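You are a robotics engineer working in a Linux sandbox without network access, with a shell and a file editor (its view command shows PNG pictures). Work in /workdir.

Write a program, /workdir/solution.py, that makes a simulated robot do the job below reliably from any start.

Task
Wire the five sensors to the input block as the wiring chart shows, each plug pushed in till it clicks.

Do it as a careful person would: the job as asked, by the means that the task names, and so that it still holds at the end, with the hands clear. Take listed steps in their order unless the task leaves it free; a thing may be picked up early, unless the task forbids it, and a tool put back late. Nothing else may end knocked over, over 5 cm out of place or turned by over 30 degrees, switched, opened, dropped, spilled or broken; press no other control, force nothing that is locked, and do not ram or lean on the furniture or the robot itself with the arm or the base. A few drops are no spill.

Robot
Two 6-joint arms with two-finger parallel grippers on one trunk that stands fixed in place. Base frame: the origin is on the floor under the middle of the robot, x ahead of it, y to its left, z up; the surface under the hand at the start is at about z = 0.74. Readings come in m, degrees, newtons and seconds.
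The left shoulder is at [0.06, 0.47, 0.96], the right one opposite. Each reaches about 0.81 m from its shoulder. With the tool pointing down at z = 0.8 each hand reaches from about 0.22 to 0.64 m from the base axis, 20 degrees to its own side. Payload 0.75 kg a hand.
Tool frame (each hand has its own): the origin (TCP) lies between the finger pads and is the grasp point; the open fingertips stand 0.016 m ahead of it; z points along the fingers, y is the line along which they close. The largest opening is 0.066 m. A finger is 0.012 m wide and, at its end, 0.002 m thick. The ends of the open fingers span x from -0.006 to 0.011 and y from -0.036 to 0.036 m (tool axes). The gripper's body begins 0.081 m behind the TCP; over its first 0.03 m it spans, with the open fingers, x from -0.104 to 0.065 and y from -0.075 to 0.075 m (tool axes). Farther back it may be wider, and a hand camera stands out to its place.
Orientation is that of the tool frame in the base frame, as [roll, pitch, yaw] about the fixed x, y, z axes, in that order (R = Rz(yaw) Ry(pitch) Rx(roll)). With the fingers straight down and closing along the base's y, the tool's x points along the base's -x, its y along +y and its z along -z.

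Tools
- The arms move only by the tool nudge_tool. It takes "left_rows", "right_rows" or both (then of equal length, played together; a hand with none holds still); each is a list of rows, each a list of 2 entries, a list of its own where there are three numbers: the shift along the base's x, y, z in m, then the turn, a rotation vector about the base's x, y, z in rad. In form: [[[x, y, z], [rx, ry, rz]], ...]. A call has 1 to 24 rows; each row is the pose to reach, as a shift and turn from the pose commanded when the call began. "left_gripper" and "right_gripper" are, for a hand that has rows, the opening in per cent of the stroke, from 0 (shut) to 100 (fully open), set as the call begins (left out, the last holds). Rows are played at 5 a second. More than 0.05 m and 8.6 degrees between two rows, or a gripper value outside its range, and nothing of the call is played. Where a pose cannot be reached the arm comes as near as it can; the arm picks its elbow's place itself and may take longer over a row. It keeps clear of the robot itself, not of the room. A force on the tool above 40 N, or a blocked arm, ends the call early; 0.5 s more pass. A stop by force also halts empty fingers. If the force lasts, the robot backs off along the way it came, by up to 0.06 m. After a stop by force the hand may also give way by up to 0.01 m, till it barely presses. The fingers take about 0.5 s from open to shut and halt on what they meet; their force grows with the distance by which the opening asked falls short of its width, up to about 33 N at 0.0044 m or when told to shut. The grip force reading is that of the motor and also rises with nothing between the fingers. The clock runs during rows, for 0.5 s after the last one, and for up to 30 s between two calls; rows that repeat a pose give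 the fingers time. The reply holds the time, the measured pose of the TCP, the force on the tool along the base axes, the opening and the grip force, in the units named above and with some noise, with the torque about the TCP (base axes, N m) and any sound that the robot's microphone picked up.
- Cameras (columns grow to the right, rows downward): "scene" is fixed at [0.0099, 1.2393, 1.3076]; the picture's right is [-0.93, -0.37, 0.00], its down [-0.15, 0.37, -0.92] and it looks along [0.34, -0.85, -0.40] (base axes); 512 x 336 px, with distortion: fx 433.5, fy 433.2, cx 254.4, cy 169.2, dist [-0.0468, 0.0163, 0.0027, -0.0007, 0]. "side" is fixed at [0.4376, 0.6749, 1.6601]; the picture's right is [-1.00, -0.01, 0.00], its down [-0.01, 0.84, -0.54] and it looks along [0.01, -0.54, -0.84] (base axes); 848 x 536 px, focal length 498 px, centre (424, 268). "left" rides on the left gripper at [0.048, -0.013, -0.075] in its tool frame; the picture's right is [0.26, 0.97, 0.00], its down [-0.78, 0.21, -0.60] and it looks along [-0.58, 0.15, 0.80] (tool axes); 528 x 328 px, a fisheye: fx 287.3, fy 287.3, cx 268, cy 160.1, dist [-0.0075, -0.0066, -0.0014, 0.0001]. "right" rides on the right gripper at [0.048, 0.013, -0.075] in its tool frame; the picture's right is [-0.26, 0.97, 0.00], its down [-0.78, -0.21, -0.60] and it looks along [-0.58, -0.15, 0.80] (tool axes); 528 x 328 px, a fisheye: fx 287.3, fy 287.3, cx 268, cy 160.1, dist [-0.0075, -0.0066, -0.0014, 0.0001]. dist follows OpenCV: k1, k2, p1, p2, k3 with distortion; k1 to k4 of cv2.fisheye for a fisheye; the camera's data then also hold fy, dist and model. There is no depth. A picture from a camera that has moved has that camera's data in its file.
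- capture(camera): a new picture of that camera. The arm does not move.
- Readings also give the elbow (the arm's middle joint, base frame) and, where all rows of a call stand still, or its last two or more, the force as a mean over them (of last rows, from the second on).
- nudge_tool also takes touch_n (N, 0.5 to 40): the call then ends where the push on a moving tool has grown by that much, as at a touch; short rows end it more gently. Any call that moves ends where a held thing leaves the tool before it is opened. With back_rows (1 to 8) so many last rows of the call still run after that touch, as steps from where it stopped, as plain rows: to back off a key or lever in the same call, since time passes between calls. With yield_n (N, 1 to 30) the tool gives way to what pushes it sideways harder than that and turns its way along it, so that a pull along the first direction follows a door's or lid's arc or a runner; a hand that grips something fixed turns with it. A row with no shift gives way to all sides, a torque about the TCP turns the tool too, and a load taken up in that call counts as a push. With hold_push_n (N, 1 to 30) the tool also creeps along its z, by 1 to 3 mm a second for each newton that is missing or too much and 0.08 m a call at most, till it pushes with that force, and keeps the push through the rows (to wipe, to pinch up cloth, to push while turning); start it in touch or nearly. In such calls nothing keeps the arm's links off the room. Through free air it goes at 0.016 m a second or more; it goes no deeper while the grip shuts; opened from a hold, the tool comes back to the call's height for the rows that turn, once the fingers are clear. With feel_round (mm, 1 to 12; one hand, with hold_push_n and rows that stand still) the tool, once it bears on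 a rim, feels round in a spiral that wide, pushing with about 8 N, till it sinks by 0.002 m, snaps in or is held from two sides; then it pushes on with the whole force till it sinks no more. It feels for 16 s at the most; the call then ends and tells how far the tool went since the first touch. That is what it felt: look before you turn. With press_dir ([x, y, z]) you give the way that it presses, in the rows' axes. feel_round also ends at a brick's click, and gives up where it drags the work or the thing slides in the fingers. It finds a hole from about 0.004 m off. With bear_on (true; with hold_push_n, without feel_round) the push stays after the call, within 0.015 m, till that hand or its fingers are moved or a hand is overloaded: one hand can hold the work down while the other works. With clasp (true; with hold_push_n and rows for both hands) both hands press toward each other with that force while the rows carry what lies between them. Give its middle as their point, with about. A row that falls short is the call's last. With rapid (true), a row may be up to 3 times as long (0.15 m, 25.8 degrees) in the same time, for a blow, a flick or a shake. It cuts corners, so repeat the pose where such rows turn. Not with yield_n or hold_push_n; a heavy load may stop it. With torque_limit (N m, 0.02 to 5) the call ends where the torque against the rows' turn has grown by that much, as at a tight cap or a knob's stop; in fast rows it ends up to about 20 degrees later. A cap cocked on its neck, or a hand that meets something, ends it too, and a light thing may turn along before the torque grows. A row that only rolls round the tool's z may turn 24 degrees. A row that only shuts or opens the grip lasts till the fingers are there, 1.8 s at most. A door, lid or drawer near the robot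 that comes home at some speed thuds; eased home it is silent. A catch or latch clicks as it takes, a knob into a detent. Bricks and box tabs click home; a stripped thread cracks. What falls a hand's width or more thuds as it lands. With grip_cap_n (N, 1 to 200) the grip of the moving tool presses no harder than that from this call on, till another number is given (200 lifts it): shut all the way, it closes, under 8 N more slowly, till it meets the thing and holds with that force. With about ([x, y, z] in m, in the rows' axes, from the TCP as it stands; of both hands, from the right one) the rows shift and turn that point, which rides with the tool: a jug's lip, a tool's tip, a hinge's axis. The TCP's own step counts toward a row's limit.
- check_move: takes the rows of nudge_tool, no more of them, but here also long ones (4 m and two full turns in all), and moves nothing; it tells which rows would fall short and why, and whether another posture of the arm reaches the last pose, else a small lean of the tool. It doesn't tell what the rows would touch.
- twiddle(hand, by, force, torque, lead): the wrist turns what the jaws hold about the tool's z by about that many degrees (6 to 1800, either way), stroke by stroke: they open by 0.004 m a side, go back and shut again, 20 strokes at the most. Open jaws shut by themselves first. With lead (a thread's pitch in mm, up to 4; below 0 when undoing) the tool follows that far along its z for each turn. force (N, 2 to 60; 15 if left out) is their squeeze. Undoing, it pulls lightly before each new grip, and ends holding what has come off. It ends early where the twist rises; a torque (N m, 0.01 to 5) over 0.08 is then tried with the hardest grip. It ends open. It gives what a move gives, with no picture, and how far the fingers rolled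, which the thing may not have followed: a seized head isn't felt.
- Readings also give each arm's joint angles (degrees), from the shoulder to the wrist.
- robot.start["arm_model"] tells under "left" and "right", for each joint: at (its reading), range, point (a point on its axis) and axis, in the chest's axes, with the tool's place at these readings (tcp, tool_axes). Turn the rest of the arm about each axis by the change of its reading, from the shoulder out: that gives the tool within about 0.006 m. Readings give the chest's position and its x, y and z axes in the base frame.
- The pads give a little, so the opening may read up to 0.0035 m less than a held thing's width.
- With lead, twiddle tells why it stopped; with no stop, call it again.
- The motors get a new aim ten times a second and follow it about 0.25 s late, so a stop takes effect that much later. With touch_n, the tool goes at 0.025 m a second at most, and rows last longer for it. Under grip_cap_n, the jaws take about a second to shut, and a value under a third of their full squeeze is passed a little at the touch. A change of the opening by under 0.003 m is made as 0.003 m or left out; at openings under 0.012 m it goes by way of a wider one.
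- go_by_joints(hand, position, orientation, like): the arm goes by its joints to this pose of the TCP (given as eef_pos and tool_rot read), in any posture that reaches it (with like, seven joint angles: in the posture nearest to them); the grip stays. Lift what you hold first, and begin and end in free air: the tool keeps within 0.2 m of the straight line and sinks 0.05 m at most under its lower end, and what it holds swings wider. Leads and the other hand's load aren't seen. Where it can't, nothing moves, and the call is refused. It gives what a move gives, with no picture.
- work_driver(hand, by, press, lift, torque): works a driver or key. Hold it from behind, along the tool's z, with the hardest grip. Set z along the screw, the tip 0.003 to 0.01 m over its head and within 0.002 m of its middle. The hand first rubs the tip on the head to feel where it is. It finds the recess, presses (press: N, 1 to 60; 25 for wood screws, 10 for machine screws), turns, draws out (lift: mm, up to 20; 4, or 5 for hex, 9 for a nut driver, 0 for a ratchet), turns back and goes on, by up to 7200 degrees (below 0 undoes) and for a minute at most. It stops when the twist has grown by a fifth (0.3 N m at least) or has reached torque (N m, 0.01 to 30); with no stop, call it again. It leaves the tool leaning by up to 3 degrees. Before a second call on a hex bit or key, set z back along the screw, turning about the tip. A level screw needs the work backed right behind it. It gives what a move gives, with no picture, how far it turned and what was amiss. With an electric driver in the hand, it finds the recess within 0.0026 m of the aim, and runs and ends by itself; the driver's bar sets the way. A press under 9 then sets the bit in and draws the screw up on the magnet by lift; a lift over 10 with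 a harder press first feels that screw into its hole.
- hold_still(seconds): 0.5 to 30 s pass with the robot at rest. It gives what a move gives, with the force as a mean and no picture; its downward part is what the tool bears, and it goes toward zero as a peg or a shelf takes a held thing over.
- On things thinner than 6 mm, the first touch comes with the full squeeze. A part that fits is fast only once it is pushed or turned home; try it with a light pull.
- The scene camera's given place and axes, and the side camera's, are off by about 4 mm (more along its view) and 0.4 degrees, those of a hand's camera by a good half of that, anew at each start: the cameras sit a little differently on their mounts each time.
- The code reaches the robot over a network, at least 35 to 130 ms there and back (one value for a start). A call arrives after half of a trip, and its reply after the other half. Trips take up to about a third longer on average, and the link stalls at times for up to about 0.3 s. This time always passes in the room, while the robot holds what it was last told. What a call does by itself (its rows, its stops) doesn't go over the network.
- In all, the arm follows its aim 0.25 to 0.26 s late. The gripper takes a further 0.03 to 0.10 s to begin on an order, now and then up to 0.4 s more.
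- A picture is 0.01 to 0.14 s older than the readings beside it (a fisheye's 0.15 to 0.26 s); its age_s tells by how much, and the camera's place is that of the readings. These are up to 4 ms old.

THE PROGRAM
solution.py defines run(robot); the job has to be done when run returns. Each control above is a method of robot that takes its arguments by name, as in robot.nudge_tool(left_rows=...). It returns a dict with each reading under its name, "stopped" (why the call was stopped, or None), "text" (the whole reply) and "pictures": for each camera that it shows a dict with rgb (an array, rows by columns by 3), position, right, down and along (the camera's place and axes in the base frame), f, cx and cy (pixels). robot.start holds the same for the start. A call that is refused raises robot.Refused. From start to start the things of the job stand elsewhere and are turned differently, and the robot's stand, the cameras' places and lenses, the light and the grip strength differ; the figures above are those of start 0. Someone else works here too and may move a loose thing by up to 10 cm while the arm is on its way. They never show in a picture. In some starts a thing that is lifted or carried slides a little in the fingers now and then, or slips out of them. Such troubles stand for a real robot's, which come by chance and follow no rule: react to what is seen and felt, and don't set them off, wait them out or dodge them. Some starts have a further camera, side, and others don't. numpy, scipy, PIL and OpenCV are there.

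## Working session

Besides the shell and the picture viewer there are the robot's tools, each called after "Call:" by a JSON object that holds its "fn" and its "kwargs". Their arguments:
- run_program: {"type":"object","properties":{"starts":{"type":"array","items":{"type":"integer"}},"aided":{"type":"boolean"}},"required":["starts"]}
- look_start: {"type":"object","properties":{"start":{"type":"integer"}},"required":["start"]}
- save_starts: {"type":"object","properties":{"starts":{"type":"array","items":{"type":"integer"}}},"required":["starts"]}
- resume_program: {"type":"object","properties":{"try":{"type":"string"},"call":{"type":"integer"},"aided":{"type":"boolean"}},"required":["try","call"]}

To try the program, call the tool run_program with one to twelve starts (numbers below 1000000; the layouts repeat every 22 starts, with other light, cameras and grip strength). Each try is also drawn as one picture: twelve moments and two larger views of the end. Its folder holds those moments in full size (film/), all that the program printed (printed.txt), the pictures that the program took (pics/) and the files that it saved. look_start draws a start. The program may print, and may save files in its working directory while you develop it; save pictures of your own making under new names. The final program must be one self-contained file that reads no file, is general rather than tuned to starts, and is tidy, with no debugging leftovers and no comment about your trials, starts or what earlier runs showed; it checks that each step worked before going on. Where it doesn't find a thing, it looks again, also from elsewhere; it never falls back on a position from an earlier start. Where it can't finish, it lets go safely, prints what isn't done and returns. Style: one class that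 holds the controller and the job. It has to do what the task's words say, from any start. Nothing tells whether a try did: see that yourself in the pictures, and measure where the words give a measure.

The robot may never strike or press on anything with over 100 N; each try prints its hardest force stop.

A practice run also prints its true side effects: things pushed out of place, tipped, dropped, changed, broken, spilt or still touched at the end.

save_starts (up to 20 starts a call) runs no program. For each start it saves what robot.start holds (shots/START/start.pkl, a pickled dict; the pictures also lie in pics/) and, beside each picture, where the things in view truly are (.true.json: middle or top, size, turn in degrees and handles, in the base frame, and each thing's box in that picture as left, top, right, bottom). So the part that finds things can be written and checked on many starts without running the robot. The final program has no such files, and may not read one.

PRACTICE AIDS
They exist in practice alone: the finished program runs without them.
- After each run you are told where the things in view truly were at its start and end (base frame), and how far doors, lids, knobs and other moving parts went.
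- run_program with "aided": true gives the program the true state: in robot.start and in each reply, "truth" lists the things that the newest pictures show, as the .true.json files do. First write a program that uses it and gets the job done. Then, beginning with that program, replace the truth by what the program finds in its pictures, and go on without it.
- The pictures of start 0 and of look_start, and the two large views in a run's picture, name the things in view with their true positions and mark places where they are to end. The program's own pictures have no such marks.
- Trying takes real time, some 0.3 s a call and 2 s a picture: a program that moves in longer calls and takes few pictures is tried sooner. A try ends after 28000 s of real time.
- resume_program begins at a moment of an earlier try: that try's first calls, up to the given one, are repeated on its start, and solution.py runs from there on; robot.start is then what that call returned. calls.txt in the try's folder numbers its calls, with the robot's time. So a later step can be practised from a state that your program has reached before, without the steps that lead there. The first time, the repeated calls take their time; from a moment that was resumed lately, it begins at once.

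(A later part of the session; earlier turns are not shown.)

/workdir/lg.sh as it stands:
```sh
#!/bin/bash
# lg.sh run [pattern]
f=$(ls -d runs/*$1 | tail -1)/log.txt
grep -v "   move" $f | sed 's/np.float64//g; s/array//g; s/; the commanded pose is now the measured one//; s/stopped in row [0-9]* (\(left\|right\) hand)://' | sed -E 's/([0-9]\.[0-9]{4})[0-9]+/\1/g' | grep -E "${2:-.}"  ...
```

View /workdir/v/a.png

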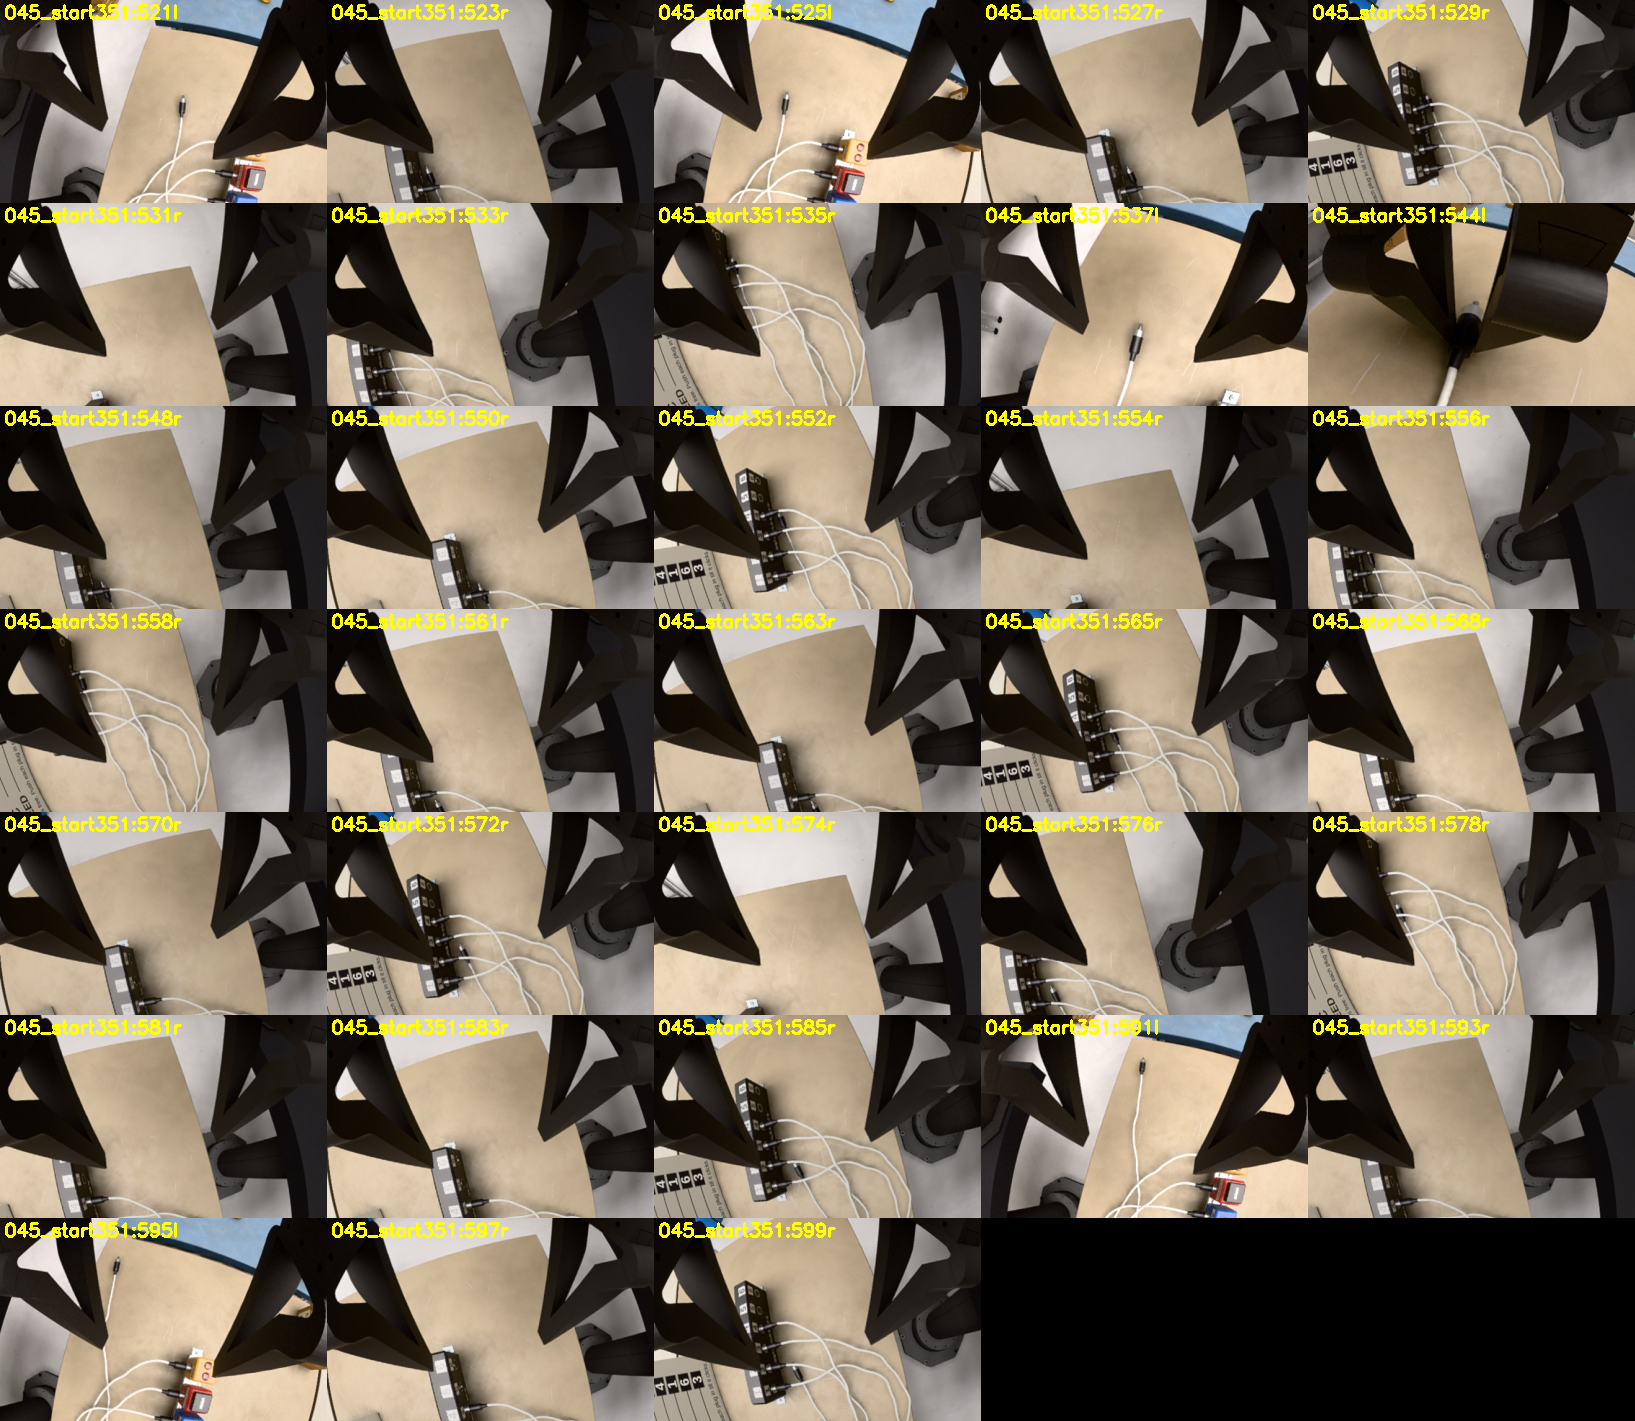

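```bash
cd /workdir && ./lg.sh 045_start351 "====|survey right" 220 | head -24; for r in $(ls -d runs/0*_start* | awk -F'start' '$2%22==21'); do echo $r; [ -f $r/log.txt ] && ./lg.sh ${r#runs/} "====|pick right|Not" 150 | head -12; done 2>/dev/null | tail -70
```

```text
[35] ===== AIR 1
[45] survey right [(0.494, -0.173, -88, (0.92)), (0.44, -0.21, -87, (0.92)), (0.525, -0.134, -90, (0.91)), (0.547, -0.229, -91, (0.91)), (0.603, -0.084, -82, (0.77))]
[61] survey right [(0.494, -0.173, -89, (0.92)), (0.525, -0.134, -90, (0.92)), (0.549, -0.202, -93, (0.91)), (0.44, -0.21, -87, (0.91)), (0.602, -0.086, -81, (0.9))]
[86] survey right [(0.459, -0.283, -90, (0.93)), (0.494, -0.173, -88, (0.92)), (0.44, -0.21, -87, (0.92)), (0.522, -0.134, -90, (0.91)), (0.602, -0.087, -80, (0.9))]
[161] survey right [(0.493, -0.171, -77, (0.92)), (0.44, -0.209, -87, (0.92)), (0.522, -0.134, -90, (0.92)), (0.602, -0.087, -80, (0.89)), (0.427, -0.149, -90, (0.81))]
[228] survey right [(0.493, -0.17, -77, (0.92)), (0.457, -0.206, -80, (0.92)), (0.522, -0.134, -90, (0.91)), (0.463, -0.151, -86, (0.91)), (0.602, -0.086, -80, (0.9))]
[249] survey right [(0.493, -0.171, -77, (0.93)), (0.457, -0.206, -82, (0.92)), (0.522, -0.134, -90, (0.91)), (0.432, -0.147, -86, (0.91)), (0.602, -0.086, -81, (0.9))]
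[290] ===== BEAM 2
[299] survey right [(0.493, -0.171, -77, (0.92)), (0.457, -0.206, -82, (0.92)), (0.522, -0.134, -90, (0.91)), (0.602, -0.086, -81, (0.9))]
[318] survey right [(0.493, -0.17, -77, (0.92)), (0.457, -0.205, -82, (0.92)), (0.522, -0.134, -90, (0.91)), (0.602, -0.086, -81, (0.9))]
[382] ===== SPEED 3
[391] survey right [(0.492, -0.171, -79, (0.92)), (0.456, -0.206, -82, (0.92)), (0.602, -0.086, -82, (0.89))]
[455] ===== GUARD 4
[463] survey right [(0.456, -0.201, -74, (0.93)), (0.602, -0.086, -81, (0.9))]
[478] survey right [(0.446, -0.175, -73, (0.93)), (0.602, -0.086, -80, (0.9))]
[519] ===== DISC 6
[535] survey right [(0.602, -0.084, -83, (0.7))]
[558] survey right [(0.594, -0.047, 105, (0.67))]
[565] survey right [(0.59, -0.023, -76, (0.78))]
[578] survey right [(0.583, 0.008, -75, (0.72))]
[585] survey right [(0.576, 0.037, -73, (0.76))]
[599] survey right [(0.575, 0.038, -73, (0.76))]
[622] survey right [(0.566, 0.068, -73, (0.74))]
[642] survey right [(0.566, 0.067, -72, (0.75))]
[35] ===== AIR 1
[63] pick right (([ 0.5431, -0.2014,  0.747 ]), -93, (0.93)) (0.0, (3.0), (([-93.,   0.,   0.]), (0.024)))
[86] pick right (([ 0.4697, -0.2203,  0.747 ]), -88, (0.92)) (0.0, (0.0), (([-88.,  30.,   0.]), (0.024)))
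[207] ===== BEAM 2
[218] pick right (([ 0.5192, -0.133 ,  0.747 ]), -90, (0.93)) (0.0, (1.1), (([-90.,  17.,  12.]), (0.024)))
[298] ===== SPEED 3
[309] pick right (([ 0.5975, -0.0859,  0.747 ]), -77, (0.79)) ((3.52), (7.26), (([-77.,   0.,  24.]), (0.0205)))
[339] pick right (([ 0.4303, -0.1802,  0.747 ]), -82, (0.92)) ((0.0), (0.0), (([-82.,  24.,   0.]), (0.024)))
[376] ===== GUARD 4
[386] pick right (([ 0.4619, -0.1852,  0.747 ]), -92, (0.92)) (0.0, (0.0), (([-92.,  17.,   0.]), (0.024)))
[550] ===== DISC 6
[984] pick right None None
runs/017_start21
[35] ===== AIR 1
[62] pick right (([ 0.5427, -0.2018,  0.747 ]), -94, (0.92)) (0.0, (3.0), (([-94.,   0.,   0.]), (0.024)))
[84] pick right (([ 0.4385, -0.288 ,  0.747 ]), -100, (0.92)) (0.0, (0.0), (([-100.,   30.,    0.]), (0.024)))
[122] ===== BEAM 2
[133] pick right (([ 0.5975, -0.086 ,  0.747 ]), -76, (0.75)) ((3.52), (7.26), (([-76.,   0.,  24.]), (0.0205)))
[172] pick right (([ 0.4531, -0.1598,  0.747 ]), -88, (0.93)) (0.0, (0.0), (([-88.,  24.,   0.]), (0.024)))
[209] ===== SPEED 3
[219] pick right (([ 0.521 , -0.1322,  0.747 ]), -94, (0.92)) (0.0, (1.61), (([-94.,  17.,  18.]), 0.019))
[264] pick right (([ 0.4594, -0.1602,  0.747 ]), -85, (0.92)) (0.0, (0.0), (([-85.,  24.,   0.]), (0.024)))
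[302] ===== GUARD 4
[327] pick right (([ 0.4861, -0.1458,  0.747 ]), -82, (0.92)) (0.0, (0.0), (([-82.,  17.,   0.]), (0.024)))
[365] ===== DISC 6
runs/031_start307
[35] ===== AIR 1
[61] pick right (([ 0.5425, -0.2   ,  0.747 ]), -93, (0.94)) (0.0, (3.0), (([-93.,   0.,   0.]), (0.024), (0.0)))
[87] pick right (([ 0.4686, -0.22  ,  0.747 ]), -92, (0.94)) (0.0, (0.0), (([-92.,  30.,   0.]), (0.024), (0.0)))
[129] ===== BEAM 2
[140] pick right (([ 0.5959, -0.0869,  0.747 ]), -80, (0.91)) (0.0, (7.26), (([-80.,   0.,  24.]), 0.019, (0.0)))
[180] pick right (([ 0.4491, -0.1612,  0.747 ]), -86, (0.94)) ((0.06), (0.0), (([-86.,  24.,   0.]), (0.021), (0.0)))
[225] ===== SPEED 3
[235] pick right (([ 0.5182, -0.1241,  0.747 ]), -82, (0.94)) (0.0, (0.71), (([-82.,  17.,  12.]), (0.024), (0.0)))
[291] ===== GUARD 4
[316] pick right (([ 0.4883, -0.146 ,  0.747 ]), -89, (0.94)) (0.0, (0.0), (([-89.,  17.,   0.]), (0.024), (0.0)))
[357] ===== DISC 6
[377] pick right (([ 0.4347, -0.2097,  0.747 ]), -87, (0.94)) (0.0, (0.0), (([-87.,  10.,   0.]), (0.024), (0.0)))
runs/038_start329
[9] Not wired: BEAM.
[9] Not wired: GUARD.
[9] Not wired: AIR.
[9] Not wired: DISC.
[9] Not wired: SPEED.
runs/044_start329
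[43] ===== AIR 1
[69] pick right (([ 0.5427, -0.2007,  0.747 ]), -93, (0.93)) (0.0, (3.0), (([-93.,   0.,   0.]), (0.024), (0.0)))
[93] pick right (([ 0.4234, -0.279 ,  0.747 ]), -90, (0.93)) (0.0, (0.0), (([-90.,  30.,   0.]), (0.024), (0.0)))
[133] ===== BEAM 2
[144] pick right (([ 0.5969, -0.0866,  0.747 ]), -78, (0.82)) ((3.71), (7.26), (([-78.,   0.,  24.]), (0.0205), (0.0)))
[186] pick right (([ 0.4229, -0.2797,  0.747 ]), -89, (0.92)) (0.0, (0.0), (([-89.,  24.,   0.]), (0.024), (0.0)))
[230] ===== SPEED 3
[240] pick right (([ 0.4875, -0.1165,  0.747 ]), -51, (0.93)) (0.0, (0.0), (([-51.,  24.,   0.]), (0.024), (0.0)))
[304] ===== GUARD 4
[330] pick right (([ 0.4744, -0.1342,  0.747 ]), -80, (0.93)) (0.0, (0.0), (([-80.,  17.,   0.]), (0.024), (0.0)))
[384] ===== DISC 6
[404] pick right (([ 0.4348, -0.2094,  0.747 ]), -86, (0.93)) (0.0, (0.0), (([-86.,  10.,   0.]), (0.024), (0.0)))
runs/045_start351
[35] ===== AIR 1
[63] pick right (([ 0.5472, -0.2022,  0.747 ]), -93, (0.93)) (0.0, (3.0), (([-93.,   0.,   0.]), (0.024), (0.0)))
[88] pick right (([ 0.4593, -0.2832,  0.747 ]), -90, (0.93)) (0.0, (0.0), (([-90.,  36.,   0.]), (0.024), (0.0)))
[163] pick right (([ 0.4267, -0.1483,  0.747 ]), -90, (0.82)) ((0.4), (0.0), (([-90.,  36.,   0.]), 0.024, (0.038)))
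[230] pick right (([ 0.4623, -0.1512,  0.747 ]), -86, (0.92)) ((0.51), (3.0), (([-86.,   0.,   0.]), (0.0205), (0.0)))
[251] pick right (([ 0.4304, -0.147 ,  0.747 ]), -85, (0.91)) ((0.02), (0.57), (([-85.,  36.,  12.]), 0.019, (0.0)))
[290] ===== BEAM 2
[301] pick right (([ 0.5209, -0.1343,  0.747 ]), -91, (0.93)) (0.0, (1.16), (([-91.,  17.,  12.]), (0.024), (0.0)))
[320] pick right (([ 0.5211, -0.1344,  0.747 ]), -90, (0.94)) (0.0, (1.16), (([-90.,  17.,  12.]), (0.024), (0.0)))
[382] ===== SPEED 3
[393] pick right (([ 0.492 , -0.1702,  0.747 ]), -79, (0.94)) (0.0, (0.0), (([-79.,  24.,   0.]), (0.024), (0.0)))
[455] ===== GUARD 4
```

```bash
cd /workdir && ls && ls dev && wc -l dev/main.py && sed -n 1,330p dev/main.py
```

```text
__pycache__
build.sh
chk.py
dev
lg.sh
mont.py
pics
rg.sh
runs
shots
show.py
solution.py
start0
sum.sh
v
__pycache__
ba.pkl
ba2.pkl
cam.py
count
exp.py
face.py
final_v1.py
fz.py
ih.py
kin.py
main.py
main_v1.py
main_v10.py
main_v11.py
main_v12.py
main_v2.py
main_v3.py
main_v4.py
main_v5.py
main_v6.py
main_v7.py
main_v8.py
main_v9.py
pd.py
plot.py
rec.py
res.py
resume.json
resume.py
rig.py
stops.py
t1.py
t10.py
t11.py
t12.py
t13.py
t14.py
t15.py
t16.py
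t17.py
t18.py
t19.py
t19b.py
t2.py
t20.py
t21.py
t22.py
t23.py
t24.py
t25.py
t26.py
t27.py
t28.py
t29.py
t2b.py
t3.py
t30.py
t31.py
t32.py
t33.py
t34.py
t35.py
t36.py
t37.py
t4.py
t40.py
t41.py
t42.py
t43.py
t44.py
t45.py
t5.py
t6.py
t7.py
t8.py
t9.py
tr.py
wrap.py
1440 dev/main.py
"""Wire five sensors to an input block as the wiring chart shows."""
from contextlib import suppress
from itertools import product
from types import SimpleNamespace as Record

import cv2
import numpy as np
from scipy.ndimage import binary_fill_holes, distance_transform_edt, map_coordinates
from scipy.optimize import least_squares, linear_sum_assignment, minimize
from scipy.spatial.transform import Rotation

# Lengths are in m, angles in rad.
DEG = np.pi / 180
TABLE = 0.74
SOCKET_Z = TABLE + 0.05
PLUG_Z = TABLE + 0.007
SENSORS = {'BEAM': (190, 145, 30), 'GUARD': (165, 35, 25), 'AIR': (25, 80, 170),
           'DISC': (25, 130, 60), 'SPEED': (185, 180, 165)}
BEIGE = np.array([185., 160., 120.])
SLOTS = {'rail': (np.arange(5) - 2) * 0.052, 'block': (np.arange(6) - 2.5) * 0.042}
LABEL_V, RING_W = 0.0226, 0.0014
# Half width, front, back and top of the boxes that a device fills.
BOXES = {'rail': [(0.125, 0, 0.04, 0.0865), (0.12, 0.005, 0.035, 0.1065), (0.145, -0.002, 0.042, 0.021)],
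         'block': [(0.127, 0, 0.038, 0.0865)]}
PLUG_BOX = (0.008, -0.045, 0, 0.0585)
CHART_LEAN, CHART_SWATCH, CHART_NUMBER = 30 * DEG, -0.166, 0.128
CHART_ROWS = 0.2215 - 0.0408 * np.arange(5)
DIGIT_RATIO = 0.44
# Rear, front, radius and lightness of a plug's cable, boot, body, collar and pin.
PLUG_PARTS = [(-0.05, -0.025, 0.0025, 1.1), (-0.025, -0.015, 0.0037, 0.35), (-0.015, 0.0075, 0.0068, 0.3),
              (0.0075, 0.016, 0.0062, 1), (0.016, 0.0245, 0.0025, 0.9)]
LEAD_SPAN = 0.667
CELL = 0.001

DOWN = np.diag([-1., 1., -1.])
JOINTS = [0, 1, 3, 4, 5, 6]
DEAD_BAND = np.array([0.1, 0.62, 0.38, 0.1, 0.2, 0.08]) * DEG
STIFFNESS = np.array([75., 200., 260., 50., 113., 12.])
TIP = np.array([0.0036, 0, 0.016])
STROKE = 0.066
STAND_FRONT, STAND_TOP = 0.188, 0.848
GRIP_GAPS = (0.0105, 0.0133)
# How far a held plug's middle is before the face, from just short of the socket till the fingers have slid along it.
BEFORE, RIM, HALF_IN, SEATED, SLID = 0.028, 0.0226, 0.020, 0.017, 0.0095
# The farthest that the aim may lie from the tool before the arm counts as blocked.
MOST_SAG = 0.078
CARRY_Z = TABLE + 0.075
TUG = 0.03
# Points to look down on for plugs: how far before the devices, and how far out from the middle.
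SURVEY = [(0.16, 0.30), (0.06, 0.33), (0.10, 0.16), (0.14, 0.44), (0.24, 0.22), (0.17, 0.06)]
TILTS = np.array([10, 17, 24, 30, 36, 0, -10, -28]) * DEG
ROLLS = (0, 12, -12, 24, -24)


# ---------------------------------------------------------------- geometry

def spin(vector):
    return cv2.Rodrigues(np.asarray(vector, float))[0]


def turn_between(start, end):
    return Rotation.from_matrix(end @ start.T).as_rotvec()


def wrap(angle):
    return (angle + np.pi) % (2 * np.pi) - np.pi


def heading(yaw):
    return np.array([np.cos(yaw), np.sin(yaw), 0.])


def attitude(yaw, tilt, roll):
    """Tool axes: the camera faces along yaw, tilt swings the fingers ahead, roll to the left."""
    return Rotation.from_euler('ZXY', [yaw, roll, -tilt]).as_matrix() @ DOWN


def angles_of(axes):
    yaw, roll, tilt = Rotation.from_matrix(axes @ DOWN).as_euler('ZXY')
    return np.array([yaw, -tilt, roll])


def square_up(matrix):
    u, _, vt = np.linalg.svd(np.asarray(matrix, float))
    return u @ vt


def forward(model, q):
    """TCP, tool axes and Jacobian at the joint angles q."""
    axes, shift, lines, points = np.eye(3), np.zeros(3), [], []
    for line, point, angle in zip(model.lines, model.points, q - model.q):
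        lines.append(axes @ line)
        points.append(axes @ point + shift)
        step = spin(line * angle)
        shift = shift + axes @ (point - step @ point)
        axes = axes @ step
    tcp, lines = axes @ model.tcp + shift, np.array(lines)
    return tcp, axes @ model.axes, np.vstack([np.cross(lines, tcp - points).T, lines.T])


def inverse(model, tcp, axes, q):
    """Joint angles near q for a pose, or None if it is out of reach."""
    for _ in range(25):
        at, has, jacobian = forward(model, q)
        error = np.r_[tcp - at, turn_between(has, axes)]
        if np.abs(error).max() < 2e-5:
            return q if np.all((q > model.low) & (q < model.high)) else None
        step = np.linalg.solve(jacobian.T @ jacobian + 1e-6 * np.eye(6), jacobian.T @ error)
        q = q + step * min(1, 0.3 / np.abs(step).max())
    return None


def on_face(face, u, v, w=0.):
    """Points of a device's face (x, y, yaw): u to the right, v above the sockets, w inward."""
    x, y, yaw = face
    u, v, w = np.broadcast_arrays(u, v, w)
    return np.stack([x + u * np.sin(yaw) + w * np.cos(yaw),
                     y - u * np.cos(yaw) + w * np.sin(yaw), SOCKET_Z + v], -1)


def on_chart(foot, u, v):
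    """Points of the chart, which leans back from its foot (x, y, yaw): u to the right, v up the sheet."""
    return on_face(foot, u, TABLE - SOCKET_Z + v * np.cos(CHART_LEAN), v * np.sin(CHART_LEAN))


# ---------------------------------------------------------------- pictures

def project(view, points):
    """Pixels of points in a hand camera's fisheye picture."""
    local = (np.asarray(points, float) - view.place) @ view.axes
    radius = np.hypot(local[..., 0], local[..., 1]) + 1e-12
    angle = np.arctan2(radius, local[..., 2])
    scale = view.f * angle * np.polyval(view.lens, np.minimum(angle, 1.3) ** 2) / radius
    return view.centre + local[..., :2] * scale[..., None]


def sample(view, image, points):
    """The image's values at a grid of points, and where the camera has a free sight of them."""
    pixels = project(view, points).astype(np.float32)
    return (cv2.remap(image, pixels, None, cv2.INTER_CUBIC),
            cv2.remap(view.free, pixels, None, cv2.INTER_NEAREST) > 0)


def grey(rgb):
    return rgb.mean(-1)


def vividness(rgb):
    return rgb.max(-1) - rgb.min(-1)


def hue(rgb, reference):
    ratio = np.log((np.maximum(rgb, 0) + 12) / (reference + 12)).astype(np.float32)
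    return ratio[..., ::2] - ratio[..., 1:2]


def mosaic(views, images, points):
    """The mean of several pictures at a grid of points, and where any of them has a free sight."""
    samples = [sample(view, image, points) for view, image in zip(views, images)]
    count = np.sum([seen for _, seen in samples], 0, dtype=np.float32)
    total = np.sum([np.atleast_3d(patch) * seen[..., None] for patch, seen in samples], 0)
    return total / np.maximum(count, 1)[..., None], count > 0


def best_match(image, seen, pattern):
    """Correlation, column and row (to a fraction of a pixel) of the pattern's best place in what is seen."""
    image, pattern, seen = np.atleast_3d(image), np.atleast_3d(pattern), seen.astype(np.float32)
    slide = lambda a, b: cv2.matchTemplate(np.ascontiguousarray(a), np.ascontiguousarray(b), cv2.TM_CCORR)
    box = np.ones(pattern.shape[:2], np.float32)
    count = np.maximum(slide(seen, box), 1)
    both = spread = own = 0
    for a, b in zip(np.moveaxis(image, -1, 0), np.moveaxis(pattern, -1, 0)):
        a, b = (a - a.mean()) * seen, b - b.mean()
        sum_a, sum_b = slide(a, box), slide(seen, b)
        both = both + slide(a, b) - sum_a * sum_b / count
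        spread = spread + slide(a * a, box) - sum_a ** 2 / count
        own = own + slide(seen, b * b) - sum_b ** 2 / count
    scores = both / np.sqrt(np.maximum(spread * own, 1e-6)) * np.clip(2 * count / box.size - 0.6, 0, 1)
    _, score, _, (j, i) = cv2.minMaxLoc(scores)
    if not (0 < i < scores.shape[0] - 1 and 0 < j < scores.shape[1] - 1):
        return -1, j, i
    top = lambda a, b, c: 0.5 * (a - c) / min(a - 2 * b + c, -1e-9)
    return score, j + top(*scores[i, j - 1:j + 2]), i + top(*scores[i - 1:i + 2, j])


def grid(half_width, half_height, step):
    """Coordinates, to the right and upward, of the pixels of a patch about its middle."""
    n, m = round(half_width / step), round(half_height / step)
    return np.meshgrid(np.arange(-n, n + 1) * step, np.arange(m, -m - 1, -1) * step)


def render(painter, u, v, step):
    """A painter's picture on a grid, with smooth edges."""
    thirds = (-step / 3, 0, step / 3)
    return np.mean([painter(u + a, v + b) for a in thirds for b in thirds], 0).astype(np.float32)


def paint_face(kind, u, v):
    image = np.empty(u.shape + (3,))
    image[:] = BEIGE
    if kind == 'block':
        image[(abs(u) < 0.127) & (v > -0.048)] = 35
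    for index, slot in enumerate(SLOTS[kind]):
        across, radius = abs(u - slot), np.hypot(u - slot, v)
        if kind == 'block':
            image[(across < 0.01025) & (abs(v - LABEL_V) < 0.00825)] = 150
        else:
            image[(across < 0.020) & (v > -0.027)] = list(SENSORS.values())[index]
            image[(across < 0.0177) & (abs(v - LABEL_V) < 0.0065)] = 150
            image[radius < 0.0033] = 40
        image[(radius > 0.0075) & (radius < 0.0097)] = 170
    return image


def find_face(view, kind, y):
    """Search a picture for a device near y. Gives the score and the face (x, y, yaw)."""
    step, drop = 0.003, -0.009
    u, v = grid(0.141, 0.045, step)
    pattern = cv2.GaussianBlur(render(lambda a, b: paint_face(kind, a, b), u, v + drop, step), (0, 0), 0.6)
    table = np.median(view.rgb[view.free > 0], 0)
    if kind == 'rail':
        image, pattern = hue(view.rgb, table), hue(pattern, BEIGE)
    else:
        image, pattern = grey(view.rgb), grey(pattern)
    wide, high = grid(0.42, 0.069, step)
    best = (-1, None)
    for x in np.arange(0.40, 0.72, 0.025):
        for yaw in np.arange(-16, 17, 4) * DEG:
            score, j, i = best_match(*sample(view, image, on_face((x, y, yaw), wide, high + drop)), pattern)
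            if score > best[0]:
                middle = on_face((x, y, yaw), wide[0, 0] + j * step - u[0, 0], high[0, 0] - i * step - v[0, 0])
                ray = middle - view.place
                middle = view.place + ray * (SOCKET_Z - view.place[2]) / ray[2]
                best = (score, np.array([middle[0], middle[1], yaw]))
    return best


def face_marks(view, kind, face, reach):
    """Socket rings and labels seen within reach of their expected places, as (u, v, w, column, row)."""
    step, marks = 0.0005, []
    for index, slot in enumerate(SLOTS[kind]):
        white = kind == 'rail' and index == 4
        channel = grey if kind == 'block' or white else vividness
        label = (LABEL_V, 0, 0.0145 if kind == 'block' else 0.0195, 0.010)
        for v0, w0, width, height in [(0, 0, 0.007, 0.007)] if white else [(0, -RING_W, 0.013, 0.013), label]:
            corner = project(view, on_face(face, slot + np.array([0, step, 0]), v0 + np.array([0, 0, step]), w0))
            across, down = np.linalg.norm(corner[1:] - corner[0], axis=1)
            wide, high = grid(width + reach, height + reach, step)
            patch, seen = sample(view, view.rgb, on_face(face, slot + wide, v0 + high, w0))
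            if min(across, down) < 0.2 or seen.mean() < 0.3:
                continue
            u, v = grid(width, height, step)
            pattern = channel(render(lambda a, b: paint_face(kind, a, b), slot + u, v0 + v, step))
            pattern = cv2.GaussianBlur(pattern, (0, 0), 0.7 / across, sigmaY=0.7 / down)
            score, j, i = best_match(channel(patch), seen, pattern)
            if score > 0.55 and seen[int(i):int(i) + u.shape[0], int(j):int(j) + u.shape[1]].mean() > 0.95:
                found = on_face(face, slot + wide[0, 0] + j * step - u[0, 0], v0 + high[0, 0] - i * step - v[0, 0], w0)
                marks.append([slot, v0, w0, *project(view, found)])
    return np.array(marks).reshape(-1, 5)


def paint_chart(u, v):
    image = np.full(u.shape + (3,), 200.)
    for row in CHART_ROWS:
        image[(abs(v - row) < 0.0165) & (abs(u - CHART_SWATCH) < 0.0165)] = 110
        image[(abs(v - row) < 0.011) & (abs(u + 0.098) < 0.042)] = 130
        image[(abs(v - row) < 0.0165) & (abs(u - CHART_NUMBER) < 0.0235)] = 30
        image[(abs(v - row) < 0.012) & (abs(u - CHART_NUMBER) < 0.007)] = 120
    return image


def find_chart(views):
    """Search pictures for the chart. Gives the score and the middle of its foot as (x, y, yaw)."""
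    step, rise = 0.005, CHART_ROWS.mean()
    u, v = grid(0.19, 0.11, step)
    pattern = cv2.GaussianBlur(grey(render(paint_chart, u, v + rise, step)), (0, 0), 0.6)
    images = [cv2.GaussianBlur(view.rgb.min(-1), (0, 0), 1) for view in views]
    wide, high = grid(0.52, 0.125, step)
    best = (-1, None)
    for x in np.arange(0.48, 0.88, 0.016):
        for yaw in np.arange(-36, 37, 6) * DEG:
            foot = (x, views[0].place[1], yaw)
            score, j, _ = best_match(*mosaic(views, images, on_chart(foot, wide, high + rise)), pattern)
            if score > best[0]:
                best = (score, np.r_[on_chart(foot, wide[0, 0] + j * step - u[0, 0], 0)[:2], yaw])

    def misfit(foot):
        patch, seen = mosaic(views, images, on_chart(foot, u, v + rise))
        return -np.corrcoef(patch[seen, 0], pattern[seen])[0, 1]

    if best[1] is None:
        return best
    fit = minimize(misfit, best[1], method='Nelder-Mead', options=dict(
        initial_simplex=best[1] + np.diag([0.01, 0.005, 0.05, 0])[:, :3], xatol=3e-4, fatol=1e-3))
    return -fit.fun, fit.x


def read_chart(views, foot, digits):
    """The input's index for each sensor's index, or None where a row is not legible."""
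    step, hues, scores = 0.001, [], []
    for row in CHART_ROWS:
        u, v = grid(0.008, 0.008, step)
        colours = [mosaic(views, [view.rgb for view in views], on_chart(foot, u + shift, v + row + 0.004))
                   for shift in (CHART_SWATCH, 0.03)]
        if not all(seen.any() for _, seen in colours):
            return None
        hues.append(hue(*[np.median(patch[seen], 0) for patch, seen in colours]))
        u, v = grid(0.02, 0.022, step)
        patches = [sample(view, grey(view.rgb), on_chart(foot, u + CHART_NUMBER, v + row)) for view in views]
        scores.append([max(best_match(*patch, -digit)[0] for patch in patches) for digit in digits])
    known = hue(np.array(list(SENSORS.values())), np.full(3, 180))
    _, rows = linear_sum_assignment(np.linalg.norm(known[:, None] - hues, axis=-1))
    scores = np.array(scores)[rows]
    second, first = np.sort(scores)[:, -2:].T
    inputs = scores.argmax(1)
    print(first.round(2), (first - second).round(2), rows)  # dev
    return inputs if len(set(inputs)) == 5 and first.min() > 0.6 and (first - second).min() > 0.03 else None


def block_digits(views, face):
    """The numbers over the block's inputs, at the size of those on the chart."""
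    u, v = grid(0.011, 0.015, 0.001)
    digits = []
    for slot in SLOTS['block']:
        points = on_face(face, slot + u * DIGIT_RATIO, LABEL_V + v * DIGIT_RATIO)
        sights = [(*sample(view, grey(view.rgb), points), np.linalg.norm(view.place - points[0, 0])) for view in views]
        patch = min(sights, key=lambda sight: sight[2] - 10 * sight[1].mean())[0]
        digits.append(cv2.GaussianBlur(patch, (0, 0), 0.7))
    return digits
```

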